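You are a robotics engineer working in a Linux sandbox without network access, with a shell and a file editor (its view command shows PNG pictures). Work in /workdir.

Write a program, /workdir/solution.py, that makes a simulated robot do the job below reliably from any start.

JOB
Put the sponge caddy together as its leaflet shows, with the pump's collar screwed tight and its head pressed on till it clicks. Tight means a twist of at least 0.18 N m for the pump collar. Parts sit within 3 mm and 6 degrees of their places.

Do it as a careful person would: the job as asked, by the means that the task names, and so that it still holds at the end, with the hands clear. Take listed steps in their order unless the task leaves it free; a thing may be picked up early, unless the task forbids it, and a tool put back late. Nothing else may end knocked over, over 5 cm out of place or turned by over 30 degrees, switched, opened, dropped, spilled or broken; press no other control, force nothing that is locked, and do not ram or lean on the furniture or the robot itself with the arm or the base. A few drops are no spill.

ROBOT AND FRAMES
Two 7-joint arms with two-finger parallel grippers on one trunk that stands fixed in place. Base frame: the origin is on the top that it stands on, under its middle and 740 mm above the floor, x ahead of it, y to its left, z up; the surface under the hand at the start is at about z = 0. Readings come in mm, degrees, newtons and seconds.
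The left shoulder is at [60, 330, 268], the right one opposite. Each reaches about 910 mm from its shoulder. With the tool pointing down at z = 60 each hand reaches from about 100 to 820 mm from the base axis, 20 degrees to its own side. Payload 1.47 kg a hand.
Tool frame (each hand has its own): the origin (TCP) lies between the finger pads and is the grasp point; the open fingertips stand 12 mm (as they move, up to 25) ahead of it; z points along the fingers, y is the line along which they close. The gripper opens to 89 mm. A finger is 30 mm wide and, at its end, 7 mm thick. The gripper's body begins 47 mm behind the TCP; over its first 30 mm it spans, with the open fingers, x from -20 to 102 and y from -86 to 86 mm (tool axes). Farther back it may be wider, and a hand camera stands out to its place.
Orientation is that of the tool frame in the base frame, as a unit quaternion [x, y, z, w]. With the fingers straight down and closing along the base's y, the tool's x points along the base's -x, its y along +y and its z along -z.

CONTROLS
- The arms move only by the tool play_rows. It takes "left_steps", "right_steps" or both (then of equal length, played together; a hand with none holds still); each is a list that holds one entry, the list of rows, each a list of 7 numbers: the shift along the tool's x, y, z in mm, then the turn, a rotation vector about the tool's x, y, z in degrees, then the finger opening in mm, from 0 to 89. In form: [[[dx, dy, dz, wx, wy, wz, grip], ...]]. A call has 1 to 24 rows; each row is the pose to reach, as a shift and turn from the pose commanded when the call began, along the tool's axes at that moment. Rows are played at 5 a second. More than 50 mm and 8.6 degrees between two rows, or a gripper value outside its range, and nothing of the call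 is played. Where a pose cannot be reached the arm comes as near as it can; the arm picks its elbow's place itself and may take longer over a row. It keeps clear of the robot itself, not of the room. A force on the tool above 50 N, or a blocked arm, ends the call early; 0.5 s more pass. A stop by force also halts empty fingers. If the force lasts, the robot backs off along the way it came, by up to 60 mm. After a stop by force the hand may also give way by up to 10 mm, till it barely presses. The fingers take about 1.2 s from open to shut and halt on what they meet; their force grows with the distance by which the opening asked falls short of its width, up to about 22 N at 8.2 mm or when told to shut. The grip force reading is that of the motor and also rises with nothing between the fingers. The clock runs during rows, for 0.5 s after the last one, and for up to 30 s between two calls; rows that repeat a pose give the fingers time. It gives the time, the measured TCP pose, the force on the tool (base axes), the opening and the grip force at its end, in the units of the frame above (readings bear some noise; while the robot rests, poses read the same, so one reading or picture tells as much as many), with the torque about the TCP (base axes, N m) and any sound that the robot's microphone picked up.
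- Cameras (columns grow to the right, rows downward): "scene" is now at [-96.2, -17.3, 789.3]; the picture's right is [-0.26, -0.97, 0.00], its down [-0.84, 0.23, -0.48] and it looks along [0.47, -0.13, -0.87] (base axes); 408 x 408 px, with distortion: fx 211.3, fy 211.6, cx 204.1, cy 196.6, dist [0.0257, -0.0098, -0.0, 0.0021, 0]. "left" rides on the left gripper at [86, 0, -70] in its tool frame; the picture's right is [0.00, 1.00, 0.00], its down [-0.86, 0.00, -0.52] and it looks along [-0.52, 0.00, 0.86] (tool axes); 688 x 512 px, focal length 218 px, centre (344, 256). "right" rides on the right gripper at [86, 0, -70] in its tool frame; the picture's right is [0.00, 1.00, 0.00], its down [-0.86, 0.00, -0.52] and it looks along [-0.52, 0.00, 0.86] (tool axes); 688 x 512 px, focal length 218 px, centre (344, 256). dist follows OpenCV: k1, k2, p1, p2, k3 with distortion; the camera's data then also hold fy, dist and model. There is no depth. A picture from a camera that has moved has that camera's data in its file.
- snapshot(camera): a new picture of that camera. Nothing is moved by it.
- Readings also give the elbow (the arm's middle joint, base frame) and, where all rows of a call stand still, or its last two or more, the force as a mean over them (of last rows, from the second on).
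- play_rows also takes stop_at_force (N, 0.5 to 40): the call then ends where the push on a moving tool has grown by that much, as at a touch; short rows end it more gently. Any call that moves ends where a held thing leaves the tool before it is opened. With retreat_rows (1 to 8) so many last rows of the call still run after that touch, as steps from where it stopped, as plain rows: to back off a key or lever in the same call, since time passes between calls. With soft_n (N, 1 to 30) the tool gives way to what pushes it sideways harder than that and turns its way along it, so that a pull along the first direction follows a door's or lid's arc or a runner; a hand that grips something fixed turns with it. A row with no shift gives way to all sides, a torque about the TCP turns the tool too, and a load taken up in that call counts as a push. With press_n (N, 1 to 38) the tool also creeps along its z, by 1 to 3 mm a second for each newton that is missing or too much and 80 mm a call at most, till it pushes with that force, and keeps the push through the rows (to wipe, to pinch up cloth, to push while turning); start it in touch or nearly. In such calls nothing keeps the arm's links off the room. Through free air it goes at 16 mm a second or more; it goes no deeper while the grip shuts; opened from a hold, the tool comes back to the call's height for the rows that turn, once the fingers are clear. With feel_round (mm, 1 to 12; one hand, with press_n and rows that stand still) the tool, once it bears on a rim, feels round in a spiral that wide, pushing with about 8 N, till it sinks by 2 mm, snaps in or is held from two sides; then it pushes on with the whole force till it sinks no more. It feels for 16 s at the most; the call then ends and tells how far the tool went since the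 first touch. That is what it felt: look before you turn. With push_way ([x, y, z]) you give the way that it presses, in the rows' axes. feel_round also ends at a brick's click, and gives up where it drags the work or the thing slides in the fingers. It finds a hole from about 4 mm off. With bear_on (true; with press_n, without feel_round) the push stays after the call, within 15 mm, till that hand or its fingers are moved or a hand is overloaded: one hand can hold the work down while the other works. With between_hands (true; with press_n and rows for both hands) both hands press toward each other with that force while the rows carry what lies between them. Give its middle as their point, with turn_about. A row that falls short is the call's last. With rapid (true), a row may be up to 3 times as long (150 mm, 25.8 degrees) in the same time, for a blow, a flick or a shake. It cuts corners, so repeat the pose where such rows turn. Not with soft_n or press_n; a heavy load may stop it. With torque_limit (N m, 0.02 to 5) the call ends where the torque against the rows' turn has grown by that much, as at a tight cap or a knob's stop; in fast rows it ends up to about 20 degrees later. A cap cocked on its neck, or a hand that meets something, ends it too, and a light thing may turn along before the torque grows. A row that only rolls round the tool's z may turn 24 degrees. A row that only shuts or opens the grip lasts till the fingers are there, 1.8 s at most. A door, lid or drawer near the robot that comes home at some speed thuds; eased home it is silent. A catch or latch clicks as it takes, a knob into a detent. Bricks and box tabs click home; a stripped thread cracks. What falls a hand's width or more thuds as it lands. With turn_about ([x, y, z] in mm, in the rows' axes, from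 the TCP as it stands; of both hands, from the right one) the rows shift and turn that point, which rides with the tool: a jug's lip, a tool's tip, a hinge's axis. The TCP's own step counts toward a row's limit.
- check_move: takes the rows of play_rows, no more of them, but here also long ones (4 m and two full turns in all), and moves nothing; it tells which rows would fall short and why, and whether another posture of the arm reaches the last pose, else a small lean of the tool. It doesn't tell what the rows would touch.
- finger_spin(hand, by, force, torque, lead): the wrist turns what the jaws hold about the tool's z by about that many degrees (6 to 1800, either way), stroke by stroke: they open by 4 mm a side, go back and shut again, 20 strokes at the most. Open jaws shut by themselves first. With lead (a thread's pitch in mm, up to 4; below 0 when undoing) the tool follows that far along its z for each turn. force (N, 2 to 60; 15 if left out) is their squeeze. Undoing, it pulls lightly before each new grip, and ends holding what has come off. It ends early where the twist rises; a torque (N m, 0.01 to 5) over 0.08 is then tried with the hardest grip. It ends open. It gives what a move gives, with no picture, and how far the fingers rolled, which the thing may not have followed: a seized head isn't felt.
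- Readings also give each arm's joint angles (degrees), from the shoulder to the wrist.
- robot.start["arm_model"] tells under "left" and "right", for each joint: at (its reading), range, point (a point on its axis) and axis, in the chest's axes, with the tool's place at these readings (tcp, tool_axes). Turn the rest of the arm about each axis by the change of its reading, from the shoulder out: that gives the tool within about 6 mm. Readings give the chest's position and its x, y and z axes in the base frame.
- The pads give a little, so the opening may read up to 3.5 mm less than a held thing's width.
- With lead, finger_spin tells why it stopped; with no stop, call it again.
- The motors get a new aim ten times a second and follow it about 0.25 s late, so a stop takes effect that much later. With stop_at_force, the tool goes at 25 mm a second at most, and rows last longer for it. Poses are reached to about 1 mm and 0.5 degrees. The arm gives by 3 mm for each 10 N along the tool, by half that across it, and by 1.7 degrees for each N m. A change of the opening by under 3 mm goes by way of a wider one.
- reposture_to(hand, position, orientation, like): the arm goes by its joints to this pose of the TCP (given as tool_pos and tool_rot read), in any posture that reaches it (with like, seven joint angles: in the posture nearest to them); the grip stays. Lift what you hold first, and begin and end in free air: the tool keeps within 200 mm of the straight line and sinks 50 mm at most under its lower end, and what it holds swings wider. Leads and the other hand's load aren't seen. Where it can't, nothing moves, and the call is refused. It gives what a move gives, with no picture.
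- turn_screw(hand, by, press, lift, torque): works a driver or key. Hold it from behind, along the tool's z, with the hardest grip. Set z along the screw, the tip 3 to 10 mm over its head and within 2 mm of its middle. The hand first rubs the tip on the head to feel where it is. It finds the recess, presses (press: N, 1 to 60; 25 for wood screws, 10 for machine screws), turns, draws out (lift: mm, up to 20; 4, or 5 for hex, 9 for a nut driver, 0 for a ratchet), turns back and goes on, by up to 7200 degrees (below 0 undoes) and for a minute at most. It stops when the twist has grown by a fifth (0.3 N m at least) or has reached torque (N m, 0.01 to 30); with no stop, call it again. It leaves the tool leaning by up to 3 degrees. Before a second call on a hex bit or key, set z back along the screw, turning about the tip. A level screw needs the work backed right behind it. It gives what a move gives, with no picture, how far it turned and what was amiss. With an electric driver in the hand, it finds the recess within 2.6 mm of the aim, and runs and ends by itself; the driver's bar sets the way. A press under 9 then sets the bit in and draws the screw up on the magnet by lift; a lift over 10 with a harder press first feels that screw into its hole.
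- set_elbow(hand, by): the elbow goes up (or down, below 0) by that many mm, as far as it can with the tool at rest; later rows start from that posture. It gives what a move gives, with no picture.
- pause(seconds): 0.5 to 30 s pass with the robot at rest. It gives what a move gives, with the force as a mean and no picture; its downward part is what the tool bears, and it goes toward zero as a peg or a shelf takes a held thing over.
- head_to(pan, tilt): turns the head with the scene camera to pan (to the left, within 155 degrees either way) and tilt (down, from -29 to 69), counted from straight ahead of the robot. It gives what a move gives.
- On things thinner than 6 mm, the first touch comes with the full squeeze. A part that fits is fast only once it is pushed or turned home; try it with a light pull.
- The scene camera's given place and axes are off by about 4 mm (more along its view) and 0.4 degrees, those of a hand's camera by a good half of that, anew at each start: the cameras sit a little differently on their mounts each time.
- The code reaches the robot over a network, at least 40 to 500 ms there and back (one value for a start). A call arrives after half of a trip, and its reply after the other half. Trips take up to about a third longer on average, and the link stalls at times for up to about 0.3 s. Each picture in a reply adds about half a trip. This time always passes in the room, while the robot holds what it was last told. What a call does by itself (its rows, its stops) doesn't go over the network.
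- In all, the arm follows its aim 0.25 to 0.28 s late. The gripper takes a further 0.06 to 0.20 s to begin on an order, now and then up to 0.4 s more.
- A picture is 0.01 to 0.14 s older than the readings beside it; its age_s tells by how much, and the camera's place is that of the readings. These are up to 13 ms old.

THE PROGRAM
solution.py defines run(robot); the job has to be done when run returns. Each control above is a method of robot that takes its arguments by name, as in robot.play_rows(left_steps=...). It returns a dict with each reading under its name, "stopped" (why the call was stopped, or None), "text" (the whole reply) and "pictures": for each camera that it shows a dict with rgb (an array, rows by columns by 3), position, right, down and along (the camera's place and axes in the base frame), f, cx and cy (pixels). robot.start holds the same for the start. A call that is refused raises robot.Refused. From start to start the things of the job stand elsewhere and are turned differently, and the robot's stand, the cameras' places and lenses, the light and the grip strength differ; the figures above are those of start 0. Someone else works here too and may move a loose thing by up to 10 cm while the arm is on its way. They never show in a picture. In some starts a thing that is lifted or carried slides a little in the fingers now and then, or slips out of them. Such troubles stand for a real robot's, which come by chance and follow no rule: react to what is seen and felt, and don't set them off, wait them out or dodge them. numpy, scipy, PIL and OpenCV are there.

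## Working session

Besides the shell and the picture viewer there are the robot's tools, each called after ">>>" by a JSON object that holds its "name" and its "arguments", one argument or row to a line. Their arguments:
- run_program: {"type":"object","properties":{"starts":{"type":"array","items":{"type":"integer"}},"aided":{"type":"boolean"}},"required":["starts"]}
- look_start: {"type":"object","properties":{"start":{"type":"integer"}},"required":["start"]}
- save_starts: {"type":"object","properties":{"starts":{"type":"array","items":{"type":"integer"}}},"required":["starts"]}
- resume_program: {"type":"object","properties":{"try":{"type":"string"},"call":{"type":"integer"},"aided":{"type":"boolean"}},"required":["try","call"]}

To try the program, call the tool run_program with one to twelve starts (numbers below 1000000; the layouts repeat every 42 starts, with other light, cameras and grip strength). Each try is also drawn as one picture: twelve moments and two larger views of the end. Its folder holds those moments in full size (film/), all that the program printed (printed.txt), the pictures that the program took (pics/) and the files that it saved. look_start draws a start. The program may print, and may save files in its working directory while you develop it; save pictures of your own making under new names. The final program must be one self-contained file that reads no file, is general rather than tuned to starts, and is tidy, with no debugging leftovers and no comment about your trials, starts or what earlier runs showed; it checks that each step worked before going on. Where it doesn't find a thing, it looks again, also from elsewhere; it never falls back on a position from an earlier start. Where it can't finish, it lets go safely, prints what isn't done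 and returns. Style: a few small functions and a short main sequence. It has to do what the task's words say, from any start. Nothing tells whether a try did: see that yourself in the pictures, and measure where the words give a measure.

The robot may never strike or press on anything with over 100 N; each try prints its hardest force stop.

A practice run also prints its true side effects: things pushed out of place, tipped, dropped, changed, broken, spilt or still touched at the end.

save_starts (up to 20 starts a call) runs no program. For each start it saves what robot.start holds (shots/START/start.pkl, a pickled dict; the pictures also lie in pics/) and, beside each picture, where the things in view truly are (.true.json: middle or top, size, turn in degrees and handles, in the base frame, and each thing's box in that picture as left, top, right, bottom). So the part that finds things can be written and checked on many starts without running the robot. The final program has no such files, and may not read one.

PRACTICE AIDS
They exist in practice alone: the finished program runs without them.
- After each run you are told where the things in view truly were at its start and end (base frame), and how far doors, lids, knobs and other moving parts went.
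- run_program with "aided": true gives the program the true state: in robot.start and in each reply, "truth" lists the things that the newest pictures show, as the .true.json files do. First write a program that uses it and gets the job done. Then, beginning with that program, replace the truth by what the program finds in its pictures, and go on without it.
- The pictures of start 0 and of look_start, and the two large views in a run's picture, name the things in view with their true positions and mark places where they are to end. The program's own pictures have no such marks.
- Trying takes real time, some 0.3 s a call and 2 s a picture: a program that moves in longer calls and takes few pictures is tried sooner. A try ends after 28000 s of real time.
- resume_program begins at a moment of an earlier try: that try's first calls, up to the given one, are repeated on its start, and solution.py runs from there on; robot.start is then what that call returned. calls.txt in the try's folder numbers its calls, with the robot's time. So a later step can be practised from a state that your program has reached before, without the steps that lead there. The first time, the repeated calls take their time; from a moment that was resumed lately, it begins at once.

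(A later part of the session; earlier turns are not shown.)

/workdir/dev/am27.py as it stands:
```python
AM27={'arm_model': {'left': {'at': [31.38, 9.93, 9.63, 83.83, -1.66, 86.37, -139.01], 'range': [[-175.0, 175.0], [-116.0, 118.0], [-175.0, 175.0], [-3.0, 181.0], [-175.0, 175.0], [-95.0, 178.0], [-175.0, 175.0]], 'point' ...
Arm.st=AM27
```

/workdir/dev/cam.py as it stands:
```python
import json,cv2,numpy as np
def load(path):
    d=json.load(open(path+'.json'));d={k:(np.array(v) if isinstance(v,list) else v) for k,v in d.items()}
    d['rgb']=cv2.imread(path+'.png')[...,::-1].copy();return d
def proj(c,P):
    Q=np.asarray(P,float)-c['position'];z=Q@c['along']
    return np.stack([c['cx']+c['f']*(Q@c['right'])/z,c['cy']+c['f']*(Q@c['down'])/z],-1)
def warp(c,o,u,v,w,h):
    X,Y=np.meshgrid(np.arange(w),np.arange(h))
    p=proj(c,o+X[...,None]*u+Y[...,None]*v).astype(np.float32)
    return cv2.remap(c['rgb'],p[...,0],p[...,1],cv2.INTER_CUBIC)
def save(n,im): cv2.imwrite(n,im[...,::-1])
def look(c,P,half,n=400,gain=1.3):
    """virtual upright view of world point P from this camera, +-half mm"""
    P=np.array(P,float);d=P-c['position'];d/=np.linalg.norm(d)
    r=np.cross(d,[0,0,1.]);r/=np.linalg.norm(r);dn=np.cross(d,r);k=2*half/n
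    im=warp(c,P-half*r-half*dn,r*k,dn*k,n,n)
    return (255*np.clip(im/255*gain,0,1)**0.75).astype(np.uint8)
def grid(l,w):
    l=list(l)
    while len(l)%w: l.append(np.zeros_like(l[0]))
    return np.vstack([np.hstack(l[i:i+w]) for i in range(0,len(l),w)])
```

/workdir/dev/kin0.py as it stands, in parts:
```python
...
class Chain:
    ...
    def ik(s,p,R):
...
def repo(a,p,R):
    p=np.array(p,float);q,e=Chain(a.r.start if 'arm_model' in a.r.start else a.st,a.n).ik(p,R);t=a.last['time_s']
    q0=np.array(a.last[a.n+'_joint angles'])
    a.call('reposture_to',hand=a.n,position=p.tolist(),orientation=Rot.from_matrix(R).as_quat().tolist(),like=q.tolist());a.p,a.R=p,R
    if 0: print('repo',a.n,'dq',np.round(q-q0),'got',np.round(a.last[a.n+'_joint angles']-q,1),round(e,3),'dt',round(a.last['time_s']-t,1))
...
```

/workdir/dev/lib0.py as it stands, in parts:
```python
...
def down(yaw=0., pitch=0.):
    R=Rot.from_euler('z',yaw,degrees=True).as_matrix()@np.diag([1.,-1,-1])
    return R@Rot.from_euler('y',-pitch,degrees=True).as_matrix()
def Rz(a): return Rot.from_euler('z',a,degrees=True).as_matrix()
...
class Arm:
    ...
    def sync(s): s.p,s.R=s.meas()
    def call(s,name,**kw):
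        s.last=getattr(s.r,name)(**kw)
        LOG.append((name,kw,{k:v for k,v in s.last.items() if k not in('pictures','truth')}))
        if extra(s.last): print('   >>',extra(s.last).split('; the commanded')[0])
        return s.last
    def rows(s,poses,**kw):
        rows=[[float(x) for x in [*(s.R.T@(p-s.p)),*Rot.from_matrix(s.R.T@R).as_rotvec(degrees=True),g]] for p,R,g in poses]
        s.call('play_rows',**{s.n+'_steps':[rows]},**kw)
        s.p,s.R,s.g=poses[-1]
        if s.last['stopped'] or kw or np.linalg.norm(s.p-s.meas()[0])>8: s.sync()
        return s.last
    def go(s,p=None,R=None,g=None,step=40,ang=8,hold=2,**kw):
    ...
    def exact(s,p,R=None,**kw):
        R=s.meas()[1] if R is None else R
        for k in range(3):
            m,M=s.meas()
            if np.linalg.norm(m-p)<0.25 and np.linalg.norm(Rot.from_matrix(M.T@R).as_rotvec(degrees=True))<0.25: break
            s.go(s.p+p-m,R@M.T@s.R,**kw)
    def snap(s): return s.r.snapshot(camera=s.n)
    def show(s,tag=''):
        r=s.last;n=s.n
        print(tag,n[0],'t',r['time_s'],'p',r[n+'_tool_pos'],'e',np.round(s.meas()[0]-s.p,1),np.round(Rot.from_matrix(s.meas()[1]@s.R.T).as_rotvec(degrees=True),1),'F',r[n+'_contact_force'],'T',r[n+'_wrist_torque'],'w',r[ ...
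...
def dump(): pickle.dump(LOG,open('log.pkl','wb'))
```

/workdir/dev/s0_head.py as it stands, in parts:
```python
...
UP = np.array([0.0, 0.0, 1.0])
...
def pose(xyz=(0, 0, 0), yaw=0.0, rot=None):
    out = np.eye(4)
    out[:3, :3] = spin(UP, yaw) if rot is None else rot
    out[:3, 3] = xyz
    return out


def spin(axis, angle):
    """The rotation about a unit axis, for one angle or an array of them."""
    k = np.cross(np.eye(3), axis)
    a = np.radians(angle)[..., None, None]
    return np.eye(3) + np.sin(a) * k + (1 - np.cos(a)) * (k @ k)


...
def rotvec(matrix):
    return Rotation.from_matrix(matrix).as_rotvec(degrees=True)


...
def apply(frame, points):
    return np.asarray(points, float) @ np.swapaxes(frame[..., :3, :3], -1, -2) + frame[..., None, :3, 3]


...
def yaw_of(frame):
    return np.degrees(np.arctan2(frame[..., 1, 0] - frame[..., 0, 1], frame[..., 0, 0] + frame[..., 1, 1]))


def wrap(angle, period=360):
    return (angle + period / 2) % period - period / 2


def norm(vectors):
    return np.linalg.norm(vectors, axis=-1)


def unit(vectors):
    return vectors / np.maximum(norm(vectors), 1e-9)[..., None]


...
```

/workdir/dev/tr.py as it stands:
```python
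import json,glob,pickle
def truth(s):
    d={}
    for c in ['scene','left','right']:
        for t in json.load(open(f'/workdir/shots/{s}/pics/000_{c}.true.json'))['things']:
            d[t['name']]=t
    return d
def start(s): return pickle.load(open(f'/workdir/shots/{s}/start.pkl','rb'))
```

>>> {"name": "resume_program", "arguments": {
  "try": "008_start27",
  "call": 62,
  "aided": true
}}

```text
start 27: the program ran to its end; ended at 196 s after 8 calls; force stops 0; side effects: none; picture: runs/009_start27/film.png
truly, at the start (base frame, mm): caddy base middle [401.0, -114.0, 27.0], turned -90.0 degrees; drip pan middle [213.0, -324.0, 11.0], turned 2.0 degrees; drain grid middle [419.0, -415.0, 16.0], turned 5.0 degrees; sponge divider middle [526.0, -391.0, 30.0], turned -93.0 degrees; soap flask middle [422.0, -278.0, 56.0], turned 170.0 degrees; pump unit middle [441.0, 66.0, 76.0], turned -89.0 degrees; brush pot middle [195.0, -72.0, 24.0], turned 51.0 degrees; knob brush middle [173.0, 89.0, 40.0], turned 13.0 degrees; rail bow middle [525.0, -159.0, 75.0], turned -91.0 degrees; pump collar middle [287.0, 114.0, 10.0], turned 179.0 degrees; pump head middle [164.0, 6.0, 11.0], turned 32.0 degrees; turned pump stand middle [441.0, 66.0, 50.0], turned -89.0 degrees; leaflet middle [683.0, -154.0, 133.0], turned -91.0 degrees; long drilled block middle [526.0, -159.0, 17.0], turned -91.0 degrees; slotted block middle [526.0, -391.0, 11.0], turned -93.0 degrees
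truly, at the end (base frame, mm): caddy base middle [401.0, -114.0, 27.0], turned -90.0 degrees; drip pan middle [213.0, -324.0, 11.0], turned 2.0 degrees; drain grid middle [419.0, -415.0, 16.0], turned 5.0 degrees; sponge divider middle [526.0, -391.0, 30.0], turned -93.0 degrees; soap flask middle [399.0, -33.0, 64.0], turned 66.0 degrees; pump unit middle [399.0, -33.0, 96.0], turned 169.0 degrees; brush pot middle [195.0, -72.0, 24.0], turned 51.0 degrees; knob brush middle [173.0, 89.0, 40.0], turned 13.0 degrees; rail bow middle [525.0, -159.0, 75.0], turned -91.0 degrees; pump collar middle [399.0, -33.0, 122.0], turned -1.0 degrees; pump head middle [164.0, 6.0, 11.0], turned 32.0 degrees; turned pump stand middle [441.0, 66.0, 50.0], turned -89.0 degrees; long drilled block middle [526.0, -159.0, 17.0], turned -91.0 degrees; leaflet middle [683.0, -154.0, 133.0], turned -91.0 degrees; scrap tray middle [305.0, 250.0, 11.0], turned 0.0 degrees; slotted block middle [526.0, -391.0, 11.0], turned -93.0 degrees
2
time_s: 105.9
left_tool_pos: [399.3, -32.1, 135.1]
left_tool_rot: [-0.706, 0.708, -0.001, -0.001]
left_contact_force: [-0.2, 1.3, 0.6]
left_mean force: [0.02, -0.31, 0.36]
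left_wrist_torque: [0.03, 0.0, -0.03]
left_gripper_width: 51.7
left_gripper_force: 0.2
left_joint angles: [22.0, 12.5, 25.9, 119.1, -6.9, 49.6, -38.4]
left_elbow: [154.1, 268.5, 546.0]
right_tool_pos: [380.0, -330.0, 301.5]
right_tool_rot: [0.708, 0.706, 0.001, -0.001]
right_contact_force: [-0.1, -0.5, 0.0]
right_mean force: [-0.04, 0.07, 0.07]
right_wrist_torque: [-0.03, 0.0, 0.0]
right_gripper_width: 70.1
right_gripper_force: 0.1
right_joint angles: [9.4, -31.6, -7.3, 133.6, -3.8, 77.8, -85.9]
right_elbow: [-44.2, -353.3, 543.8]
chest position: [0.0, 0.2, 267.9]
chest axes: [[1.0, 0.0, 0.0], [0.0, 1.0, 0.0], [0.0, 0.0, 1.0]]
head pan, tilt: [-20.2, 60.1]
fingers rolled: 180.0
strokes: 2
[('caddy base', [401.0, -114.0, 27.0], -90.0, 0), ('soap flask', [399.0, -32.0, 64.0], 3.0, 0), ('pump unit', [400.0, -33.0, 96.0], 105.0, 0), ('pump collar', [399.0, -32.0, 122.0], 0.0, 0), ('pump head', [164.0, 6.0, 11.0], 32.0, 0), ('turned pump stand', [441.0, 66.0, 50.0], -89.0, 0)]
   >> fingers rolled: 360.0 | strokes: 4
spin l t 135.8 p [398.2, -31.2, 135.1] e [0. 0. 0.] [0. 0. 0.] F [-0.2, -1.0, 0.9] T [0.0, -0.02, 0.01] w 51.7 0.1
[('caddy base', [401.0, -114.0, 27.0], -90.0, 0), ('soap flask', [399.0, -33.0, 64.0], 24.0, 0), ('pump unit', [399.0, -33.0, 96.0], 127.0, 0), ('pump collar', [399.0, -33.0, 122.0], 0.0, 0), ('pump head', [164.0, 6.0, 11.0], 32.0, 0), ('turned pump stand', [441.0, 66.0, 50.0], -89.0, 0)]
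   >> fingers rolled: 360.0 | strokes: 4
spin l t 166.2 p [399.3, -32.5, 134.9] e [0. 0. 0.] [0. 0. 0.] F [-0.8, -0.3, 0.5] T [0.04, 0.01, 0.04] w 51.7 0.0
[('caddy base', [401.0, -114.0, 27.0], -90.0, 0), ('soap flask', [399.0, -32.0, 64.0], 57.0, 0), ('pump unit', [399.0, -32.0, 96.0], 160.0, 0), ('pump collar', [399.0, -32.0, 122.0], 0.0, 0), ('pump head', [164.0, 6.0, 11.0], 32.0, 0), ('turned pump stand', [441.0, 66.0, 50.0], -89.0, 0)]
   >> fingers rolled: 360.0 | strokes: 4
spin l t 196.1 p [397.5, -34.3, 134.9] e [0. 0. 0.] [0. 0. 0.] F [0.4, -0.3, 0.4] T [-0.03, -0.01, 0.0] w 51.7 0.1
[('caddy base', [401.0, -114.0, 27.0], -90.0, 0), ('soap flask', [399.0, -33.0, 64.0], 66.0, 0), ('pump unit', [399.0, -33.0, 96.0], 169.0, 0), ('pump collar', [399.0, -33.0, 122.0], -1.0, 0), ('pump head', [164.0, 6.0, 11.0], 32.0, 0), ('turned pump stand', [441.0, 66.0, 50.0], -89.0, 0)]
```

```bash
cd /workdir; cat > dev/p1.py <<'E'
def tt(a,keys=('pump c','flask','base','unit')):
    r=a.snap();print('    ',[ (t['name'][-6:],t['centre'],t['yaw'],t['tilt']) for t in r['truth'] if any(k in t['name'] for k in keys)])
def roll(a,by,step=12,hold=0,**kw):
    n=int(np.ceil(abs(by)/step));R=a.R
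    return a.rows([(a.p,R@Rz(by*k/n),a.g) for k in range(1,n+1)]+[(a.p,R@Rz(by),a.g)]*hold,**kw)
def run(robot):
    L=Arm(robot,'left');Rr=Arm(robot,'right');L.g=0
    L.show('start');c=L.p.copy()
    for s in range(4):
        for k in range(3):
            roll(L,90,hold=2,press_n=15,torque_limit=0.35,bear_on=True);L.show('roll');tt(L)
            if L.last['stopped']: break
        if L.last['stopped']: break
        L.go(g=48,hold=0);L.sync();roll(L,-270,step=24,hold=2);L.exact(np.r_[c[:2],L.p[2]]);L.go(g=0,hold=0);L.sync();L.show('regrip')
    print(L.last['text'])
    dump()
E
cat dev/lib0.py dev/kin0.py dev/am27.py dev/p1.py > solution.py
```

```text
(no output)
```

>>> {"name": "resume_program", "arguments": {
  "try": "008_start27",
  "call": 62,
  "aided": true
}}

```text
start 27: the program ran to its end; ended at 172 s after 48 calls; force stops 0; side effects: caddy bottle is still touched; caddy pump is still touched; picture: runs/010_start27/film.png
truly, at the start (base frame, mm): caddy base middle [401.0, -114.0, 27.0], turned -90.0 degrees; drip pan middle [213.0, -324.0, 11.0], turned 2.0 degrees; drain grid middle [419.0, -415.0, 16.0], turned 5.0 degrees; sponge divider middle [526.0, -391.0, 30.0], turned -93.0 degrees; soap flask middle [422.0, -278.0, 56.0], turned 170.0 degrees; pump unit middle [441.0, 66.0, 76.0], turned -89.0 degrees; brush pot middle [195.0, -72.0, 24.0], turned 51.0 degrees; knob brush middle [173.0, 89.0, 40.0], turned 13.0 degrees; rail bow middle [525.0, -159.0, 75.0], turned -91.0 degrees; pump collar middle [287.0, 114.0, 10.0], turned 179.0 degrees; pump head middle [164.0, 6.0, 11.0], turned 32.0 degrees; turned pump stand middle [441.0, 66.0, 50.0], turned -89.0 degrees; leaflet middle [683.0, -154.0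, 133.0], turned -91.0 degrees; long drilled block middle [526.0, -159.0, 17.0], turned -91.0 degrees; slotted block middle [526.0, -391.0, 11.0], turned -93.0 degrees
truly, at the end (base frame, mm): caddy base middle [401.0, -114.0, 27.0], turned -90.0 degrees; drip pan middle [213.0, -324.0, 11.0], turned 2.0 degrees; drain grid middle [419.0, -415.0, 16.0], turned 5.0 degrees; sponge divider middle [526.0, -391.0, 30.0], turned -93.0 degrees; soap flask middle [400.0, -32.0, 64.0], turned -75.0 degrees; pump unit middle [400.0, -32.0, 96.0], turned 32.0 degrees; brush pot middle [195.0, -72.0, 24.0], turned 51.0 degrees; knob brush middle [173.0, 89.0, 40.0], turned 13.0 degrees; rail bow middle [525.0, -159.0, 75.0], turned -91.0 degrees; pump collar middle [400.0, -32.0, 120.0], turned 5.0 degrees; pump head middle [164.0, 6.0, 11.0], turned 32.0 degrees; turned pump stand middle [441.0, 66.0, 50.0], turned -89.0 degrees; long drilled block middle [526.0, -159.0, 17.0], turned -91.0 degrees; leaflet middle [683.0, -154.0, 133.0], turned -91.0 degrees; scrap tray middle [305.0, 250.0, 11.0], turned 0.0 degrees; slotted block middle [526.0, -391.0, 11.0], turned -93.0 degrees
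27.0], -90.0, 0), (' flask', [400.0, -34.0, 64.0], 110.0, 0), ('p unit', [400.0, -33.0, 96.0], -147.0, 0), ('collar', [401.0, -34.0, 120.0], -170.0, 0)]
roll l t 143.7 p [400.9, -33.3, 118.1] e [0. 0. 0.] [0. 0. 0.] F [-5.4, 2.7, 15.4] T [0.23, 0.13, 0.09] w 47.2 26.8
     [('y base', [401.0, -114.0, 27.0], -90.0, 0), (' flask', [401.0, -33.0, 64.0], 20.0, 0), ('p unit', [402.0, -33.0, 96.0], 124.0, 0), ('collar', [401.0, -33.0, 120.0], 101.0, 0)]
regrip l t 153.7 p [400.2, -32.1, 115.4] e [0. 0. 0.] [0. 0. 0.] F [-0.5, -2.6, 9.9] T [-0.02, 0.07, -0.05] w 49.1 26.3
roll l t 156.3 p [400.5, -32.5, 115.3] e [0. 0. 0.] [0. 0. 0.] F [-3.1, -0.8, 15.7] T [0.02, 0.14, 0.02] w 49.1 26.3
     [('y base', [401.0, -114.0, 27.0], -90.0, 0), (' flask', [400.0, -32.0, 64.0], -163.0, 0), ('p unit', [400.0, -32.0, 96.0], -57.0, 0), ('collar', [400.0, -32.0, 120.0], -83.0, 0)]
roll l t 159.2 p [400.5, -32.6, 115.3] e [0. 0. 0.] [0. 0. 0.] F [-3.1, -0.7, 15.7] T [-0.03, 0.23, 0.01] w 49.1 25.7
     [('y base', [401.0, -114.0, 27.0], -90.0, 0), (' flask', [400.0, -32.0, 64.0], 107.0, 0), ('p unit', [400.0, -32.0, 96.0], -147.0, 0), ('collar', [400.0, -32.0, 120.0], -172.0, 0)]
roll l t 162.1 p [400.0, -32.5, 115.3] e [0. 0. 0.] [0. 0. 0.] F [-0.7, -2.1, 14.7] T [-0.05, 0.08, 0.02] w 49.1 26.2
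     [('y base', [401.0, -114.0, 27.0], -90.0, 0), (' flask', [400.0, -32.0, 64.0], 17.0, 0), ('p unit', [400.0, -32.0, 96.0], 123.0, 0), ('collar', [400.0, -32.0, 120.0], 98.0, 0)]
regrip l t 172.4 p [399.6, -32.1, 115.4] e [0. 0. 0.] [0. 0. 0.] F [1.2, -3.1, 12.3] T [-0.05, 0.04, -0.04] w 49.1 25.8
time_s: 172.4
left_tool_pos: [399.6, -32.1, 115.4]
left_tool_rot: [0.712, 0.702, 0.0, 0.004]
left_contact_force: [1.2, -3.1, 12.3]
left_mean force: [0.77, -3.42, 11.91]
left_wrist_torque: [-0.05, 0.04, -0.04]
left_gripper_width: 49.1
left_gripper_force: 25.8
left_joint angles: [41.0, 13.0, 6.0, 120.7, -2.0, 45.9, 137.5]
left_elbow: [144.1, 247.7, 541.6]
right_tool_pos: [380.0, -330.2, 301.2]
right_tool_rot: [0.708, 0.706, 0.001, 0.0]
right_contact_force: [0.5, 0.7, 0.4]
right_mean force: [-0.04, 0.23, 0.03]
right_wrist_torque: [0.01, -0.02, 0.0]
right_gripper_width: 69.8
right_gripper_force: 0.0
right_joint angles: [9.4, -31.6, -7.4, 133.6, -3.8, 77.8, -85.9]
right_elbow: [-45.0, -357.3, 544.9]
left joints allow a turn about the tool's z of: [350.0, -40.0]
chest position: [0.0, 0.2, 267.9]
chest axes: [[1.0, 0.0, 0.0002], [0.0, 1.0, 0.0], [-0.0002, 0.0, 1.0]]
head pan, tilt: [-20.2, 60.1]
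```

```bash
cd /workdir; cat runs/010*/printed.txt | cut -c1-260
```

```text
start l t 97.6 p [399.8, -31.8, 135.4] e [0. 0. 0.] [0. 0. 0.] F [-1.0, 0.4, 0.1] T [0.01, 0.04, 0.0] w 34.5 27.6
roll l t 100.3 p [400.9, -33.6, 134.4] e [0. 0. 0.] [0. 0. 0.] F [-1.9, 1.3, 13.9] T [0.25, 0.25, 0.03] w 34.5 28.3
     [('y base', [401.0, -114.0, 27.0], -90.0, 0), (' flask', [400.0, -34.0, 64.0], 166.0, 0), ('p unit', [400.0, -34.0, 96.0], -92.0, 0), ('collar', [400.0, -34.0, 122.0], 90.0, 0)]
roll l t 103.2 p [400.0, -34.8, 133.5] e [0. 0. 0.] [0. 0. 0.] F [-2.2, 0.8, 15.4] T [0.09, 0.3, 0.03] w 34.5 27.8
     [('y base', [401.0, -114.0, 27.0], -90.0, 0), (' flask', [400.0, -34.0, 64.0], 166.0, 0), ('p unit', [400.0, -34.0, 96.0], -92.0, 0), ('collar', [400.0, -34.0, 121.0], 0.0, 0)]
roll l t 106.1 p [399.6, -33.9, 132.8] e [0. 0. 0.] [0. 0. 0.] F [-3.3, 2.4, 15.2] T [0.21, 0.25, 0.01] w 34.5 27.9
     [('y base', [401.0, -114.0, 27.0], -90.0, 0), (' flask', [400.0, -34.0, 64.0], 165.0, 0), ('p unit', [400.0, -34.0, 96.0], -93.0, 0), ('collar', [400.0, -34.0, 120.0], -90.0, 0)]
regrip l t 116.1 p [400.0, -32.1, 125.1] e [0. 0. 0.] [0. 0. 0.] F [0.6, -0.7, 0.6] T [0.03, -0.01, 0.01] w 33.8 27.5
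roll l t 118.8 p [401.4, -33.6, 124.8] e [0. 0. 0.] [0. 0. 0.] F [-1.3, 2.0, 15.1] T [0.23, 0.24, 0.08] w 33.8 28.3
     [('y base', [401.0, -114.0, 27.0], -90.0, 0), (' flask', [400.0, -34.0, 64.0], 98.0, 0), ('p unit', [400.0, -33.0, 96.0], -159.0, 0), ('collar', [400.0, -34.0, 120.0], -180.0, 0)]
roll l t 121.6 p [400.9, -34.6, 124.6] e [0. 0. 0.] [0. 0. 0.] F [-4.4, 1.4, 15.8] T [0.25, 0.29, 0.04] w 33.8 27.3
     [('y base', [401.0, -114.0, 27.0], -90.0, 0), (' flask', [401.0, -34.0, 64.0], 9.0, 0), ('p unit', [401.0, -34.0, 96.0], 111.0, 0), ('collar', [401.0, -34.0, 120.0], 90.0, 0)]
roll l t 124.5 p [399.6, -33.8, 124.9] e [0. 0. 0.] [0. 0. 0.] F [-6.9, 2.5, 15.9] T [0.23, 0.21, 0.09] w 33.8 27.5
     [('y base', [401.0, -114.0, 27.0], -90.0, 0), (' flask', [400.0, -34.0, 64.0], -80.0, 0), ('p unit', [401.0, -34.0, 96.0], 22.0, 0), ('collar', [401.0, -34.0, 120.0], 0.0, 0)]
regrip l t 134.9 p [400.1, -32.5, 117.6] e [0. 0. 0.] [0. 0. 0.] F [0.3, -0.1, -0.5] T [0.02, 0.01, -0.02] w 47.8 26.6
roll l t 137.9 p [401.0, -33.2, 118.0] e [0. 0. 0.] [0. 0. 0.] F [-5.4, 3.8, 16.8] T [0.36, 0.11, 0.08] w 47.8 27.3
     [('y base', [401.0, -114.0, 27.0], -90.0, 0), (' flask', [401.0, -33.0, 64.0], -160.0, 0), ('p unit', [400.0, -33.0, 96.0], -57.0, 0), ('collar', [401.0, -33.0, 120.0], -80.0, 0)]
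roll l t 140.8 p [400.7, -33.7, 118.0] e [0. 0. 0.] [0. 0. 0.] F [-4.3, 4.2, 14.5] T [0.01, 0.28, 0.1] w 47.2 26.5
     [('y base', [401.0, -114.0, 27.0], -90.0, 0), (' flask', [400.0, -34.0, 64.0], 110.0, 0), ('p unit', [400.0, -33.0, 96.0], -147.0, 0), ('collar', [401.0, -34.0, 120.0], -170.0, 0)]
roll l t 143.7 p [400.9, -33.3, 118.1] e [0. 0. 0.] [0. 0. 0.] F [-5.4, 2.7, 15.4] T [0.23, 0.13, 0.09] w 47.2 26.8
     [('y base', [401.0, -114.0, 27.0], -90.0, 0), (' flask', [401.0, -33.0, 64.0], 20.0, 0), ('p unit', [402.0, -33.0, 96.0], 124.0, 0), ('collar', [401.0, -33.0, 120.0], 101.0, 0)]
regrip l t 153.7 p [400.2, -32.1, 115.4] e [0. 0. 0.] [0. 0. 0.] F [-0.5, -2.6, 9.9] T [-0.02, 0.07, -0.05] w 49.1 26.3
roll l t 156.3 p [400.5, -32.5, 115.3] e [0. 0. 0.] [0. 0. 0.] F [-3.1, -0.8, 15.7] T [0.02, 0.14, 0.02] w 49.1 26.3
     [('y base', [401.0, -114.0, 27.0], -90.0, 0), (' flask', [400.0, -32.0, 64.0], -163.0, 0), ('p unit', [400.0, -32.0, 96.0], -57.0, 0), ('collar', [400.0, -32.0, 120.0], -83.0, 0)]
roll l t 159.2 p [400.5, -32.6, 115.3] e [0. 0. 0.] [0. 0. 0.] F [-3.1, -0.7, 15.7] T [-0.03, 0.23, 0.01] w 49.1 25.7
     [('y base', [401.0, -114.0, 27.0], -90.0, 0), (' flask', [400.0, -32.0, 64.0], 107.0, 0), ('p unit', [400.0, -32.0, 96.0], -147.0, 0), ('collar', [400.0, -32.0, 120.0], -172.0, 0)]
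roll l t 162.1 p [400.0, -32.5, 115.3] e [0. 0. 0.] [0. 0. 0.] F [-0.7, -2.1, 14.7] T [-0.05, 0.08, 0.02] w 49.1 26.2
     [('y base', [401.0, -114.0, 27.0], -90.0, 0), (' flask', [400.0, -32.0, 64.0], 17.0, 0), ('p unit', [400.0, -32.0, 96.0], 123.0, 0), ('collar', [400.0, -32.0, 120.0], 98.0, 0)]
regrip l t 172.4 p [399.6, -32.1, 115.4] e [0. 0. 0.] [0. 0. 0.] F [1.2, -3.1, 12.3] T [-0.05, 0.04, -0.04] w 49.1 25.8
time_s: 172.4
left_tool_pos: [399.6, -32.1, 115.4]
left_tool_rot: [0.712, 0.702, 0.0, 0.004]
left_contact_force: [1.2, -3.1, 12.3]
left_mean force: [0.77, -3.42, 11.91]
left_wrist_torque: [-0.05, 0.04, -0.04]
left_gripper_width: 49.1
left_gripper_force: 25.8
left_joint angles: [41.0, 13.0, 6.0, 120.7, -2.0, 45.9, 137.5]
left_elbow: [144.1, 247.7, 541.6]
right_tool_pos: [380.0, -330.2, 301.2]
right_tool_rot: [0.708, 0.706, 0.001, 0.0]
right_contact_force: [0.5, 0.7, 0.4]
right_mean force: [-0.04, 0.23, 0.03]
right_wrist_torque: [0.01, -0.02, 0.0]
right_gripper_width: 69.8
right_gripper_force: 0.0
right_joint angles: [9.4, -31.6, -7.4, 133.6, -3.8, 77.8, -85.9]
right_elbow: [-45.0, -357.3, 544.9]
left joints allow a turn about the tool's z of: [350.0, -40.0]
chest position: [0.0, 0.2, 267.9]
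chest axes: [[1.0, 0.0, 0.0002], [0.0, 1.0, 0.0], [-0.0002, 0.0, 1.0]]
head pan, tilt: [-20.2, 60.1]
```

```bash
cd /workdir
cat >> dev/kin0.py <<'E'
def tt(a,keys=('pump c','flask','base','unit')):
    r=a.snap();print('    ',[ (t['name'][-6:],t['centre'],t['yaw'],t['tilt']) for t in r['truth'] if any(k in t['name'] for k in keys)])
def roll(a,by,step=12,hold=0,**kw):
    n=int(np.ceil(abs(by)/step));R=a.R
    return a.rows([(a.p,R@Rz(by*k/n),a.g) for k in range(1,n+1)]+[(a.p,R@Rz(by),a.g)]*hold,**kw)
E
cat > dev/p1.py <<'E'
def run(robot):
    L=Arm(robot,'left');Rr=Arm(robot,'right');L.g=0
    c=np.array([399.9,-32.0])
    roll(L,300,step=15,hold=2,press_n=10,torque_limit=0.15);L.show('roll');tt(L)
    L.go(g=48,hold=0);L.show('open');L.sync();L.go(np.r_[c,L.p[2]+0],down(150));roll(L,-290,step=24,hold=2);L.exact(np.r_[c,133.],down(80));L.show('back')
    R=down(41,-88);P=np.r_[c,75.]-3*R[:,2]
    print(Chain(AM27,'right').ik(P-70*R[:,2],R))
    repo(Rr,P-70*R[:,2]+[0,0,120],R);Rr.go(g=80);print(Rr.last['right_joint angles']);Rr.snap()
    Rr.go(P-70*R[:,2],step=20,stop_at_force=8);Rr.show('pre');Rr.snap();Rr.exact(P-70*R[:,2],R)
    Rr.go(P,step=10,stop_at_force=8);Rr.show('at');Rr.go(g=0,hold=0);Rr.show('hold');print(Rr.last['right_joint angles']);tt(Rr);robot.snapshot(camera='scene')
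    L.go(g=0,hold=0);L.show('grip');L.call('pause',seconds=0.5);L.show('rest')
    for k in range(14):
        roll(L,4,hold=3);print(k,L.last['left_wrist_torque'],L.last['right_wrist_torque'],L.last['left_contact_force'],end='');tt(L,('flask','collar'))
    dump()
E
cat dev/lib0.py dev/kin0.py dev/am27.py dev/p1.py > solution.py
```

```text
(no output)
```

>>> {"name": "resume_program", "arguments": {
  "try": "008_start27",
  "call": 62,
  "aided": true
}}

```text
start 27: the program crashed; ended at 114 s after 9 calls; force stops 0; side effects: none; picture: runs/011_start27/film.png
truly, at the start (base frame, mm): caddy base middle [401.0, -114.0, 27.0], turned -90.0 degrees; drip pan middle [213.0, -324.0, 11.0], turned 2.0 degrees; drain grid middle [419.0, -415.0, 16.0], turned 5.0 degrees; sponge divider middle [526.0, -391.0, 30.0], turned -93.0 degrees; soap flask middle [422.0, -278.0, 56.0], turned 170.0 degrees; pump unit middle [441.0, 66.0, 76.0], turned -89.0 degrees; brush pot middle [195.0, -72.0, 24.0], turned 51.0 degrees; knob brush middle [173.0, 89.0, 40.0], turned 13.0 degrees; rail bow middle [525.0, -159.0, 75.0], turned -91.0 degrees; pump collar middle [287.0, 114.0, 10.0], turned 179.0 degrees; pump head middle [164.0, 6.0, 11.0], turned 32.0 degrees; turned pump stand middle [441.0, 66.0, 50.0], turned -89.0 degrees; leaflet middle [683.0, -154.0, 133.0], turned -91.0 degrees; long drilled block middle [526.0, -159.0, 17.0], turned -91.0 degrees; slotted block middle [526.0, -391.0, 11.0], turned -93.0 degrees
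truly, at the end (base frame, mm): caddy base middle [401.0, -114.0, 27.0], turned -90.0 degrees; drip pan middle [213.0, -324.0, 11.0], turned 2.0 degrees; drain grid middle [419.0, -415.0, 16.0], turned 5.0 degrees; sponge divider middle [526.0, -391.0, 30.0], turned -93.0 degrees; soap flask middle [400.0, -34.0, 64.0], turned 160.0 degrees; pump unit middle [400.0, -33.0, 96.0], turned -98.0 degrees; brush pot middle [195.0, -72.0, 24.0], turned 51.0 degrees; knob brush middle [173.0, 89.0, 40.0], turned 13.0 degrees; rail bow middle [525.0, -159.0, 75.0], turned -91.0 degrees; pump collar middle [400.0, -34.0, 120.0], turned -120.0 degrees; pump head middle [164.0, 6.0, 11.0], turned 32.0 degrees; turned pump stand middle [441.0, 66.0, 50.0], turned -89.0 degrees; long drilled block middle [526.0, -159.0, 17.0], turned -91.0 degrees; leaflet middle [683.0, -154.0, 133.0], turned -91.0 degrees; scrap tray middle [305.0, 250.0, 11.0], turned 0.0 degrees; slotted block middle [526.0, -391.0, 11.0], turned -93.0 degrees
roll l t 102.8 p [399.8, -33.3, 132.8] e [0. 0. 0.] [0. 0. 0.] F [-3.0, 1.4, 9.4] T [0.15, 0.19, 0.03] w 34.5 28.3
     [('y base', [401.0, -114.0, 27.0], -90.0, 0), (' flask', [400.0, -34.0, 64.0], 160.0, 0), ('p unit', [400.0, -34.0, 96.0], -98.0, 0), ('collar', [401.0, -34.0, 120.0], -120.0, 0)]
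open l t 104.6 p [399.5, -33.1, 132.8] e [-0.3  0.2  0. ] [-0.1 -0.1  0.1] F [-0.6, 0.1, -0.7] T [0.01, -0.02, 0.0] w 47.4 0.0
back l t 113.3 p [400.1, -31.8, 132.7] e [ 0.2  1.5 -5. ] [-0.2  0.3  0.2] F [-0.1, 0.4, 0.6] T [-0.01, 0.01, 0.03] w 47.4 0.0
(array([ 4.15215766e+01,  6.95374439e+01, -4.80617003e-14,  1.50912477e+02,
        6.77320575e-01, -1.28454374e+02,  4.39194234e-01]), np.float64(5.988790082992595e-16))
Traceback (most recent call last):
  File "solution.py", line 100, in run
    repo(Rr,P-70*R[:,2]+[0,0,120],R);Rr.go(g=80);print(Rr.last['right_joint angles']);Rr.snap()
    ~~~~^^^^^^^^^^^^^^^^^^^^^^^^^^^^
  File "solution.py", line 76, in repo
    a.call('reposture_to',hand=a.n,position=p.tolist(),orientation=Rot.from_matrix(R).as_quat().tolist(),like=q.tolist());a.p,a.R=p,R
    ~~~~~~^^^^^^^^^^^^^^^^^^^^^^^^^^^^^^^^^^^^^^^^^^^^^^^^^^^^^^^^^^^^^^^^^^^^^^^^^^^^^^^^^^^^^^^^^^^^^^^^^^^^^^^^^^^^^^^
  File "solution.py", line 17, in call
    s.last=getattr(s.r,name)(**kw)
           ~~~~~~~~~~~~~~~~~^^^^^^
Refused: it found no way there; nothing moved
```

```bash
cd /workdir; python - <<'E'
import pickle,numpy as np
L=pickle.load(open('runs/010_start27/log.pkl','rb'))
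for n,kw,r in L[2:16]:
    rows=kw.get('left_steps')
    print(n,{k:v for k,v in kw.items() if k!='left_steps'},len(rows[0]),np.round(rows[0][-1],1),'->',r['left_tool_pos'],r['left_contact_force'],r['left_gripper_width'])
print(L[2][2]['text'][-900:])
import pickle
st=pickle.load(open('shots/27/start.pkl','rb'));print(st['arm_model']['left']['range'],st['arm_model']['right']['range'])
E
```

```text
play_rows {'press_n': 15, 'torque_limit': 0.35, 'bear_on': True} 10 [ 0.  0.  0.  0. -0. 90.  0.] -> [399.6, -33.9, 132.8] [-3.3, 2.4, 15.2] 34.5
play_rows {} 1 [ 0.  0.  0.  0.  0.  0. 48.] -> [399.4, -31.9, 124.7] [-0.7, -0.3, -0.5] 47.7
play_rows {} 14 [ 0.  0.  0. -0. -0. 90. 48.] -> [399.7, -31.8, 125.3] [-0.5, 0.2, -0.6] 47.7
play_rows {} 3 [ 0.   0.1  0.6  0.  -0.   0.  48. ] -> [399.6, -31.7, 125.3] [0.1, -0.2, 0.3] 47.7
play_rows {} 3 [-0.1  0.2  0.6 -0.  -0.  -0.1 48. ] -> [399.7, -31.6, 124.1] [-0.5, 0.8, 0.1] 47.7
play_rows {} 3 [-0.2  0.1 -0.6 -0.  -0.  -0.1 48. ] -> [399.8, -31.6, 124.1] [-0.9, -0.2, 0.6] 47.7
play_rows {} 1 [0. 0. 0. 0. 0. 0. 0.] -> [400.0, -32.1, 125.1] [0.6, -0.7, 0.6] 33.8
play_rows {'press_n': 15, 'torque_limit': 0.35, 'bear_on': True} 10 [ 0.  0.  0. -0.  0. 90.  0.] -> [401.4, -33.6, 124.8] [-1.3, 2.0, 15.1] 33.8
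play_rows {'press_n': 15, 'torque_limit': 0.35, 'bear_on': True} 10 [ 0.  0.  0. -0.  0. 90.  0.] -> [400.9, -34.6, 124.6] [-4.4, 1.4, 15.8] 33.8
play_rows {'press_n': 15, 'torque_limit': 0.35, 'bear_on': True} 10 [ 0.  0.  0.  0. -0. 90.  0.] -> [399.6, -33.8, 124.9] [-6.9, 2.5, 15.9] 33.8
play_rows {} 1 [ 0.  0.  0.  0.  0.  0. 48.] -> [400.4, -32.2, 117.8] [-0.4, -0.1, -0.2] 48.6
play_rows {} 14 [ 0.  0.  0.  0.  0. 90. 48.] -> [399.9, -32.1, 117.0] [0.6, 0.2, 0.5] 48.6
play_rows {} 3 [ 0.3 -0.1 -0.8  0.  -0.   0.  48. ] -> [400.0, -32.4, 118.0] [-0.2, 0.0, -0.2] 48.6
play_rows {} 3 [ 0.6 -0.2  0.2  0.  -0.   0.  48. ] -> [399.4, -31.0, 117.9] [0.1, 0.4, -0.1] 48.6
-33.9, 132.8]
left_tool_rot: [0.001, 1.0, -0.003, -0.002]
left_contact_force: [-3.3, 2.4, 15.2]
left_mean force: [-3.93, 1.98, 14.77]
left_still pressing with: 15
left_wrist_torque: [0.21, 0.25, 0.01]
left_gripper_width: 34.5
left_gripper_force: 27.9
left_joint angles: [9.7, 15.0, 39.1, 118.7, -11.9, 50.1, -124.6]
left_elbow: [171.0, 278.9, 542.9]
right_tool_pos: [380.0, -330.2, 301.3]
right_tool_rot: [0.708, 0.706, 0.001, 0.0]
right_contact_force: [0.0, -0.8, 0.2]
right_mean force: [-0.16, -0.16, 0.04]
right_wrist_torque: [-0.04, -0.02, -0.03]
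right_gripper_width: 69.8
right_gripper_force: 0.0
right_joint angles: [9.4, -31.6, -7.3, 133.6, -3.8, 77.8, -85.9]
right_elbow: [-45.0, -357.3, 544.9]
left joints allow a turn about the tool's z of: [80.0, -310.0]
chest position: [0.0, 0.2, 267.9]
chest axes: [[1.0, 0.0, 0.0002], [0.0, 1.0, 0.0], [-0.0002, 0.0, 1.0]]
head pan, tilt: [-20.2, 60.1]
[[-175.0, 175.0], [-116.0, 118.0], [-175.0, 175.0], [-3.0, 181.0], [-175.0, 175.0], [-95.0, 178.0], [-175.0, 175.0]] [[-175.0, 175.0], [-116.0, 118.0], [-175.0, 175.0], [-3.0, 181.0], [-175.0, 175.0], [-95.0, 178.0], [-175.0, 175.0]]
```

```bash
cd /workdir
cat > dev/s3_arm.py <<'E'


# ---------------------------------------------------------------- arms

class Chain:
    """The joints of one arm. Postures are arrays (..., 7) of joint angles."""

    def __init__(self, start, hand):
        model = start["arm_model"][hand]
        chest = pose(start["chest position"], rot=Rotation.from_matrix(np.transpose(start["chest axes"])).as_matrix())
        self.points, self.axes = apply(chest, model["point"]), unit(model["axis"] @ chest[:3, :3].T)
        self.tool = chest @ pose(model["tcp"], rot=Rotation.from_matrix(np.transpose(model["tool_axes"])).as_matrix())
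        self.zero, self.limits = np.array(model["at"]), np.transpose(model["range"])
        self.shoulder, self.sense = self.points[1], np.sign(self.axes[0, 2])

    def forward(self, postures):
        """Each joint's point and axis, and the tool's pose."""
        turn, shift = np.eye(3), np.zeros(postures.shape[:-1] + (3,))
        points, axes = [], []
        for point, axis, angle in zip(self.points, self.axes, np.moveaxis(postures - self.zero, -1, 0)):
            points.append(turn @ point + shift)
            turn = turn @ spin(axis, angle)
            axes.append(turn @ axis)
            shift = points[-1] - turn @ point
        tool = np.zeros(postures.shape[:-1] + (4, 4))
        tool[..., :3, :3], tool[..., :3, 3], tool[..., 3, 3] = turn @ self.tool[:3, :3], turn @ self.tool[:3, 3] + shift, 1
        return np.stack(points, -2), np.stack(axes, -2), tool

    def approach(self, postures, goals, rounds, free=np.ones(7)):
        """The postures moved toward the goals with the least motion of the free joints, and the error left."""
        for _ in range(rounds):
            points, axes, tool = self.forward(postures)
            error = np.hstack([(goals - tool)[:, :3, 3] / 500,
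                               np.radians(rotvec(goals[:, :3, :3] @ np.swapaxes(tool[:, :3, :3], 1, 2)))])
            slopes = np.concatenate([np.cross(axes, tool[:, None, :3, 3] - points) / 500, axes], 2) * free[:, None]
            step = np.degrees(slopes @ np.linalg.solve(np.swapaxes(slopes, 1, 2) @ slopes + 1e-4 * np.eye(6),
                                                       error[..., None]))[..., 0]
            postures = postures + step * np.minimum(1, 25 / np.abs(step).max(1, keepdims=True).clip(1e-9))
        return postures, 500 * norm(error)

    def slack(self, postures):
        """How far the joints are from their limits."""
        return np.minimum(postures - self.limits[0], self.limits[1] - postures).min(-1)

    def solve(self, goals, wrist=(0, 60)):
        """Postures with the elbow upright for the goals, starting from these wrist angles, and which are sound."""
        reach = goals[:, :3, 3] - 200 * goals[:, :3, 2] - self.shoulder
        postures = np.tile([0, 0, 0, 120, *wrist, 0.0], (len(goals), 1))
        postures[:, 0] = self.sense * np.degrees(np.arctan2(reach[:, 1], reach[:, 0]))
        postures[:, 6] = self.sense * yaw_of(inv(self.forward(postures)[2]) @ goals)
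        postures, error = self.approach(postures, goals, 25, np.arange(7) != 2)
        postures = wrap(postures)
        return postures, (error < 0.5) & (self.slack(postures) > 4) & (postures[:, 3] > 15)
E
cd dev; cat > t2.py <<'E'
from dv import *
st=tr.start(27)
def down(yaw,tilt=0): return spin(UP,yaw)@np.diag([1.,-1,-1])@spin(np.array([0,1.,0]),tilt)
for h in ('left','right'):
    c=Chain(st,h)
    q=np.array([[10,10,0,100,20,50,30.]]);print(h,c.sense,c.solve(c.forward(q)[2]),c.shoulder)
c=Chain(st,'left')
for r in (300,400,500,600,700,800,880):
  for name,tilt,flip in (('up0',90,0),('dn35',-55,180),('dn45',-45,180)):
    az=np.arange(-120,121,15);P=c.shoulder*(1,1,0)+(r*.7071,-r*.7071,75)
    G=np.array([pose(P,rot=down(a-45+flip,tilt)) for a in az]);s=''
    res=[c.solve(G,w) for w in ((0,-40),(110,90),(-110,90))]
    for i,a in enumerate(az):
        ok=[k for k in range(3) if res[k][1][i]]
        s+=' %4s'%(int(max(c.forward(res[k][0][i])[0][4:,2].min() for k in ok)) if ok else '-')
    print(r,name.ljust(5),s)
t=time.time();c.solve(np.tile(G,(30,1,1)));print(time.time()-t)
E
python t2.py
```

```text
left -1.0 (array([[ 10.,  10.,   0., 100.,  20.,  50.,  30.]]), array([ True])) [ 59.87 330.22 267.9 ]
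right 1.0 (array([[ 10.,  10.,   0., 100.,  20.,  50.,  30.]]), array([ True])) [  60.13 -329.78  267.9 ]
300 up0      74   74   74    0    1    9   74   74    -   74   74    9    1    0   74   74   74
300 dn35    160  160  160  160  160  160  160    -    -    -  160  160  160  160  160  160  160
300 dn45    180  180  180  180  180  180  180  180    -  180  180  180  180  180  180  180  180
400 up0      74   74   74   74    0    -    -    -    -    -    -    -    0   74   74   74   74
400 dn35    160  160  160  160  160  160  160  160    -  160  160  160  160  160  160  160  160
400 dn45    180  180  180  180  180  180  180  180    -  180  180  180  180  180  180  180  180
500 up0      74   74   74   74   74   74    -    -    -    -    -   74   74   74   74   74   74
500 dn35    160  160  160  160  160  160  160  160    -  160  160  160  160  160  160  160  160
500 dn45    180  180  180  180  180  180  180  180    -  180  180  180  180  180  180  180  180
600 up0       -    -   74   74   74   74   74    0    -    0   74   74   74   74   74    -    -
600 dn35      -  160  160  160  160  160  160  160    -  160  160  160  160  160  160  160    -
600 dn45    180  180  180  180  180  180  180  180    -  180  180  180  180  180  180  180  180
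700 up0       -    -    -   74   74   74   74   74    0   74   74   74   74   74    -    -    -
700 dn35      -    -    -  160  160  160  160  160    -  160  160  160  160  160    -    -    -
700 dn45      -    -  180  180  180  180  180  180  180  180  180  180  180  180  180    -    -
800 up0       -    -    -    -    -   74   74   74    0   74   74   74    -    -    -    -    -
800 dn35      -    -    -    -    -  160  160  160  160  160  160  160    -    -    -    -    -
800 dn45      -    -    -    -    -  180  180  180    -  180  180  180    -    -    -    -    -
880 up0       -    -    -    -    -    -    -   74    -   74    -    -    -    -    -    -    -
880 dn35      -    -    -    -    -    -    -  160    -  160    -    -    -    -    -    -    -
880 dn45      -    -    -    -    -    -    -    -    -    -    -    -    -    -    -    -    -
0.10365891456604004
```

```bash
cd /workdir; cat > dev/kin1.py <<'E'
def dn(yaw,tilt=0): return spin(UP,yaw)@np.diag([1.,-1,-1])@spin(np.array([0,1.,0]),tilt)
def repo(a,p,R):
    p=np.array(p,float);c=Chain(AM27,a.n);G=pose(p,rot=R)[None]
    sol=[c.solve(G,w) for w in ((0,60),(110,90),(-110,90))];q=[s[0][0] for s in sol if s[1][0]]
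    q0=np.array(a.last[a.n+'_joint angles']);q=q[0];t=a.last['time_s']
    a.call('reposture_to',hand=a.n,position=p.tolist(),orientation=Rot.from_matrix(R).as_quat().tolist(),like=q.tolist());a.p,a.R=p,R
    if abs(a.last[a.n+'_joint angles']-q).max()>8: print('repo',a.n,'like',np.round(q),'got',np.round(a.last[a.n+'_joint angles']),'dt',round(a.last['time_s']-t,1))
E
python - <<'E'
import pickle
st=pickle.load(open('/workdir/shots/27/start.pkl','rb'))
open('/workdir/dev/am27.py','w').write("AM27="+repr({k:st[k] for k in('arm_model','chest position','chest axes')})+"\n")
E
cat > dev/mk0.sh <<'E'
cd /workdir/dev; cat s0_head.py s3_arm.py lib0.py <(sed -n '/^def pick/,$p' kin0.py) kin1.py am27.py p1.py > ../solution.py
E
cat > dev/p1.py <<'E'
def run(robot):
    L=Arm(robot,'left');Rr=Arm(robot,'right');L.g=0
    c=np.array([399.9,-32.0])
    roll(L,300,step=15,hold=2,press_n=10,torque_limit=0.15);L.show('roll');tt(L)
    L.go(g=48,hold=0);L.show('open');L.sync();L.go(L.p+[0,0,8]);L.show('up');L.go(np.r_[c,141],down(150));roll(L,-130,step=24,hold=2);L.show('b');L.exact(np.r_[c,141.],down(280));roll(L,-100,step=24,hold=2);L.exact(np.r_[c,141.],down(20));L.show('back')
    R=dn(180,-55);P=np.r_[c,76.]-8*R[:,2]
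    repo(Rr,P-70*R[:,2]+[0,0,60],R);Rr.go(g=72);print(Rr.last['right_joint angles']);Rr.snap()
    Rr.go(P-60*R[:,2],step=20,stop_at_force=8);Rr.show('pre');Rr.snap();Rr.exact(P-60*R[:,2],R)
    Rr.go(P,step=10,stop_at_force=8);Rr.show('at');Rr.go(g=0,hold=0);Rr.show('hold');print(Rr.last['right_joint angles']);tt(Rr);robot.snapshot(camera='scene')
    L.go(g=0,hold=0);L.show('grip');L.call('pause',seconds=0.5);L.show('rest')
    for k in range(14):
        roll(L,4,hold=3);print(k,L.last['left_wrist_torque'],L.last['right_wrist_torque'],L.last['left_contact_force'],end='');tt(L,('flask','collar'))
    dump()
E
bash dev/mk0.sh
```

```text
(no output)
```

>>> {"name": "resume_program", "arguments": {
  "try": "008_start27",
  "call": 62,
  "aided": true
}}

```text
start 27: the program ran to its end; ended at 163 s after 55 calls; force stops 0; side effects: caddy bottle is still touched; caddy collar is still touched; picture: runs/012_start27/film.png
truly, at the start (base frame, mm): caddy base middle [401.0, -114.0, 27.0], turned -90.0 degrees; drip pan middle [213.0, -324.0, 11.0], turned 2.0 degrees; drain grid middle [419.0, -415.0, 16.0], turned 5.0 degrees; sponge divider middle [526.0, -391.0, 30.0], turned -93.0 degrees; soap flask middle [422.0, -278.0, 56.0], turned 170.0 degrees; pump unit middle [441.0, 66.0, 76.0], turned -89.0 degrees; brush pot middle [195.0, -72.0, 24.0], turned 51.0 degrees; knob brush middle [173.0, 89.0, 40.0], turned 13.0 degrees; rail bow middle [525.0, -159.0, 75.0], turned -91.0 degrees; pump collar middle [287.0, 114.0, 10.0], turned 179.0 degrees; pump head middle [164.0, 6.0, 11.0], turned 32.0 degrees; turned pump stand middle [441.0, 66.0, 50.0], turned -89.0 degrees; leaflet middle [683.0, -154.0, 133.0], turned -91.0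 degrees; long drilled block middle [526.0, -159.0, 17.0], turned -91.0 degrees; slotted block middle [526.0, -391.0, 11.0], turned -93.0 degrees
truly, at the end (base frame, mm): caddy base middle [401.0, -114.0, 27.0], turned -90.0 degrees; drip pan middle [213.0, -324.0, 11.0], turned 2.0 degrees; drain grid middle [419.0, -415.0, 16.0], turned 5.0 degrees; soap flask middle [400.0, -32.0, 64.0], turned 161.0 degrees; pump unit middle [399.0, -32.0, 96.0], turned -98.0 degrees; brush pot middle [195.0, -72.0, 24.0], turned 51.0 degrees; knob brush middle [173.0, 89.0, 40.0], turned 13.0 degrees; rail bow middle [525.0, -159.0, 75.0], turned -91.0 degrees; pump collar middle [400.0, -32.0, 120.0], turned -176.0 degrees; pump head middle [164.0, 6.0, 11.0], turned 32.0 degrees; turned pump stand middle [441.0, 66.0, 50.0], turned -89.0 degrees; long drilled block middle [526.0, -159.0, 17.0], turned -91.0 degrees; scrap tray middle [305.0, 250.0, 11.0], turned 0.0 degrees; leaflet middle [683.0, -154.0, 133.0], turned -91.0 degrees
p unit', [399.0, -32.0, 96.0], -98.0, 0), ('collar', [400.0, -32.0, 120.0], -120.0, 0)]
grip l t 138.2 p [400.0, -31.9, 141.0] e [-0.1  1.  -5. ] [-0.3  0.1 -0.1] F [0.1, 0.0, 0.7] T [0.05, -0.02, -0.02] w 35.9 27.7
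rest l t 139.3 p [400.0, -31.9, 141.0] e [-0.1  1.  -5. ] [-0.3  0.1 -0.1] F [0.9, 0.5, 0.3] T [0.04, 0.0, 0.01] w 35.9 27.9
0 [0.02, -0.04, 0.04] [0.02, 0.0, -0.01] [-0.6, -0.1, 0.9]     [(' flask', [400.0, -32.0, 64.0], 161.0, 0), ('collar', [400.0, -32.0, 120.0], -124.0, 0)]
1 [0.03, 0.0, -0.01] [0.02, -0.01, -0.03] [-0.9, -0.4, 0.3]     [(' flask', [400.0, -32.0, 64.0], 161.0, 0), ('collar', [400.0, -32.0, 120.0], -128.0, 0)]
2 [0.0, -0.03, 0.04] [0.02, 0.0, 0.0] [-0.3, 0.6, -0.1]     [(' flask', [400.0, -32.0, 64.0], 161.0, 0), ('collar', [400.0, -32.0, 120.0], -132.0, 0)]
3 [0.0, -0.01, 0.02] [0.04, 0.01, -0.02] [0.0, 0.2, 0.3]     [(' flask', [400.0, -32.0, 64.0], 161.0, 0), ('collar', [400.0, -32.0, 120.0], -135.0, 0)]
4 [-0.02, 0.02, 0.02] [-0.01, -0.04, -0.03] [0.9, -0.1, -0.7]     [(' flask', [400.0, -32.0, 64.0], 161.0, 0), ('collar', [400.0, -32.0, 120.0], -140.0, 0)]
5 [0.0, 0.01, -0.04] [0.06, 0.03, -0.03] [0.0, -0.2, -0.4]     [(' flask', [400.0, -32.0, 64.0], 161.0, 0), ('collar', [400.0, -32.0, 120.0], -144.0, 0)]
6 [0.04, -0.03, 0.03] [0.02, -0.01, -0.04] [0.0, -0.9, -0.1]     [(' flask', [400.0, -32.0, 64.0], 161.0, 0), ('collar', [400.0, -32.0, 120.0], -148.0, 0)]
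7 [0.01, -0.04, 0.05] [-0.01, 0.0, -0.01] [-0.4, -0.1, -0.8]     [(' flask', [400.0, -32.0, 64.0], 161.0, 0), ('collar', [400.0, -32.0, 120.0], -152.0, 0)]
8 [0.02, 0.04, -0.01] [0.03, 0.09, 0.0] [-2.5, 0.8, -0.1]     [(' flask', [400.0, -32.0, 64.0], 161.0, 0), ('collar', [400.0, -32.0, 120.0], -156.0, 0)]
9 [0.02, -0.06, 0.02] [0.02, 0.08, -0.06] [-1.0, 1.3, -0.6]     [(' flask', [400.0, -32.0, 64.0], 161.0, 0), ('collar', [400.0, -32.0, 120.0], -160.0, 0)]
10 [0.01, -0.05, 0.02] [0.06, 0.03, -0.02] [-0.6, 0.3, 0.3]     [(' flask', [400.0, -32.0, 64.0], 161.0, 0), ('collar', [400.0, -32.0, 120.0], -164.0, 0)]
11 [0.03, -0.06, 0.0] [0.01, 0.01, -0.02] [-0.7, 0.4, 0.3]     [(' flask', [400.0, -32.0, 64.0], 161.0, 0), ('collar', [400.0, -32.0, 120.0], -168.0, 0)]
12 [0.01, -0.01, 0.0] [0.01, 0.0, -0.05] [-0.2, 0.3, 0.3]     [(' flask', [400.0, -32.0, 64.0], 161.0, 0), ('collar', [400.0, -32.0, 120.0], -172.0, 0)]
13 [0.0, -0.03, 0.01] [0.05, -0.01, 0.0] [-0.2, 0.9, -0.5]     [(' flask', [400.0, -32.0, 64.0], 161.0, 0), ('collar', [400.0, -32.0, 120.0], -176.0, 0)]
```

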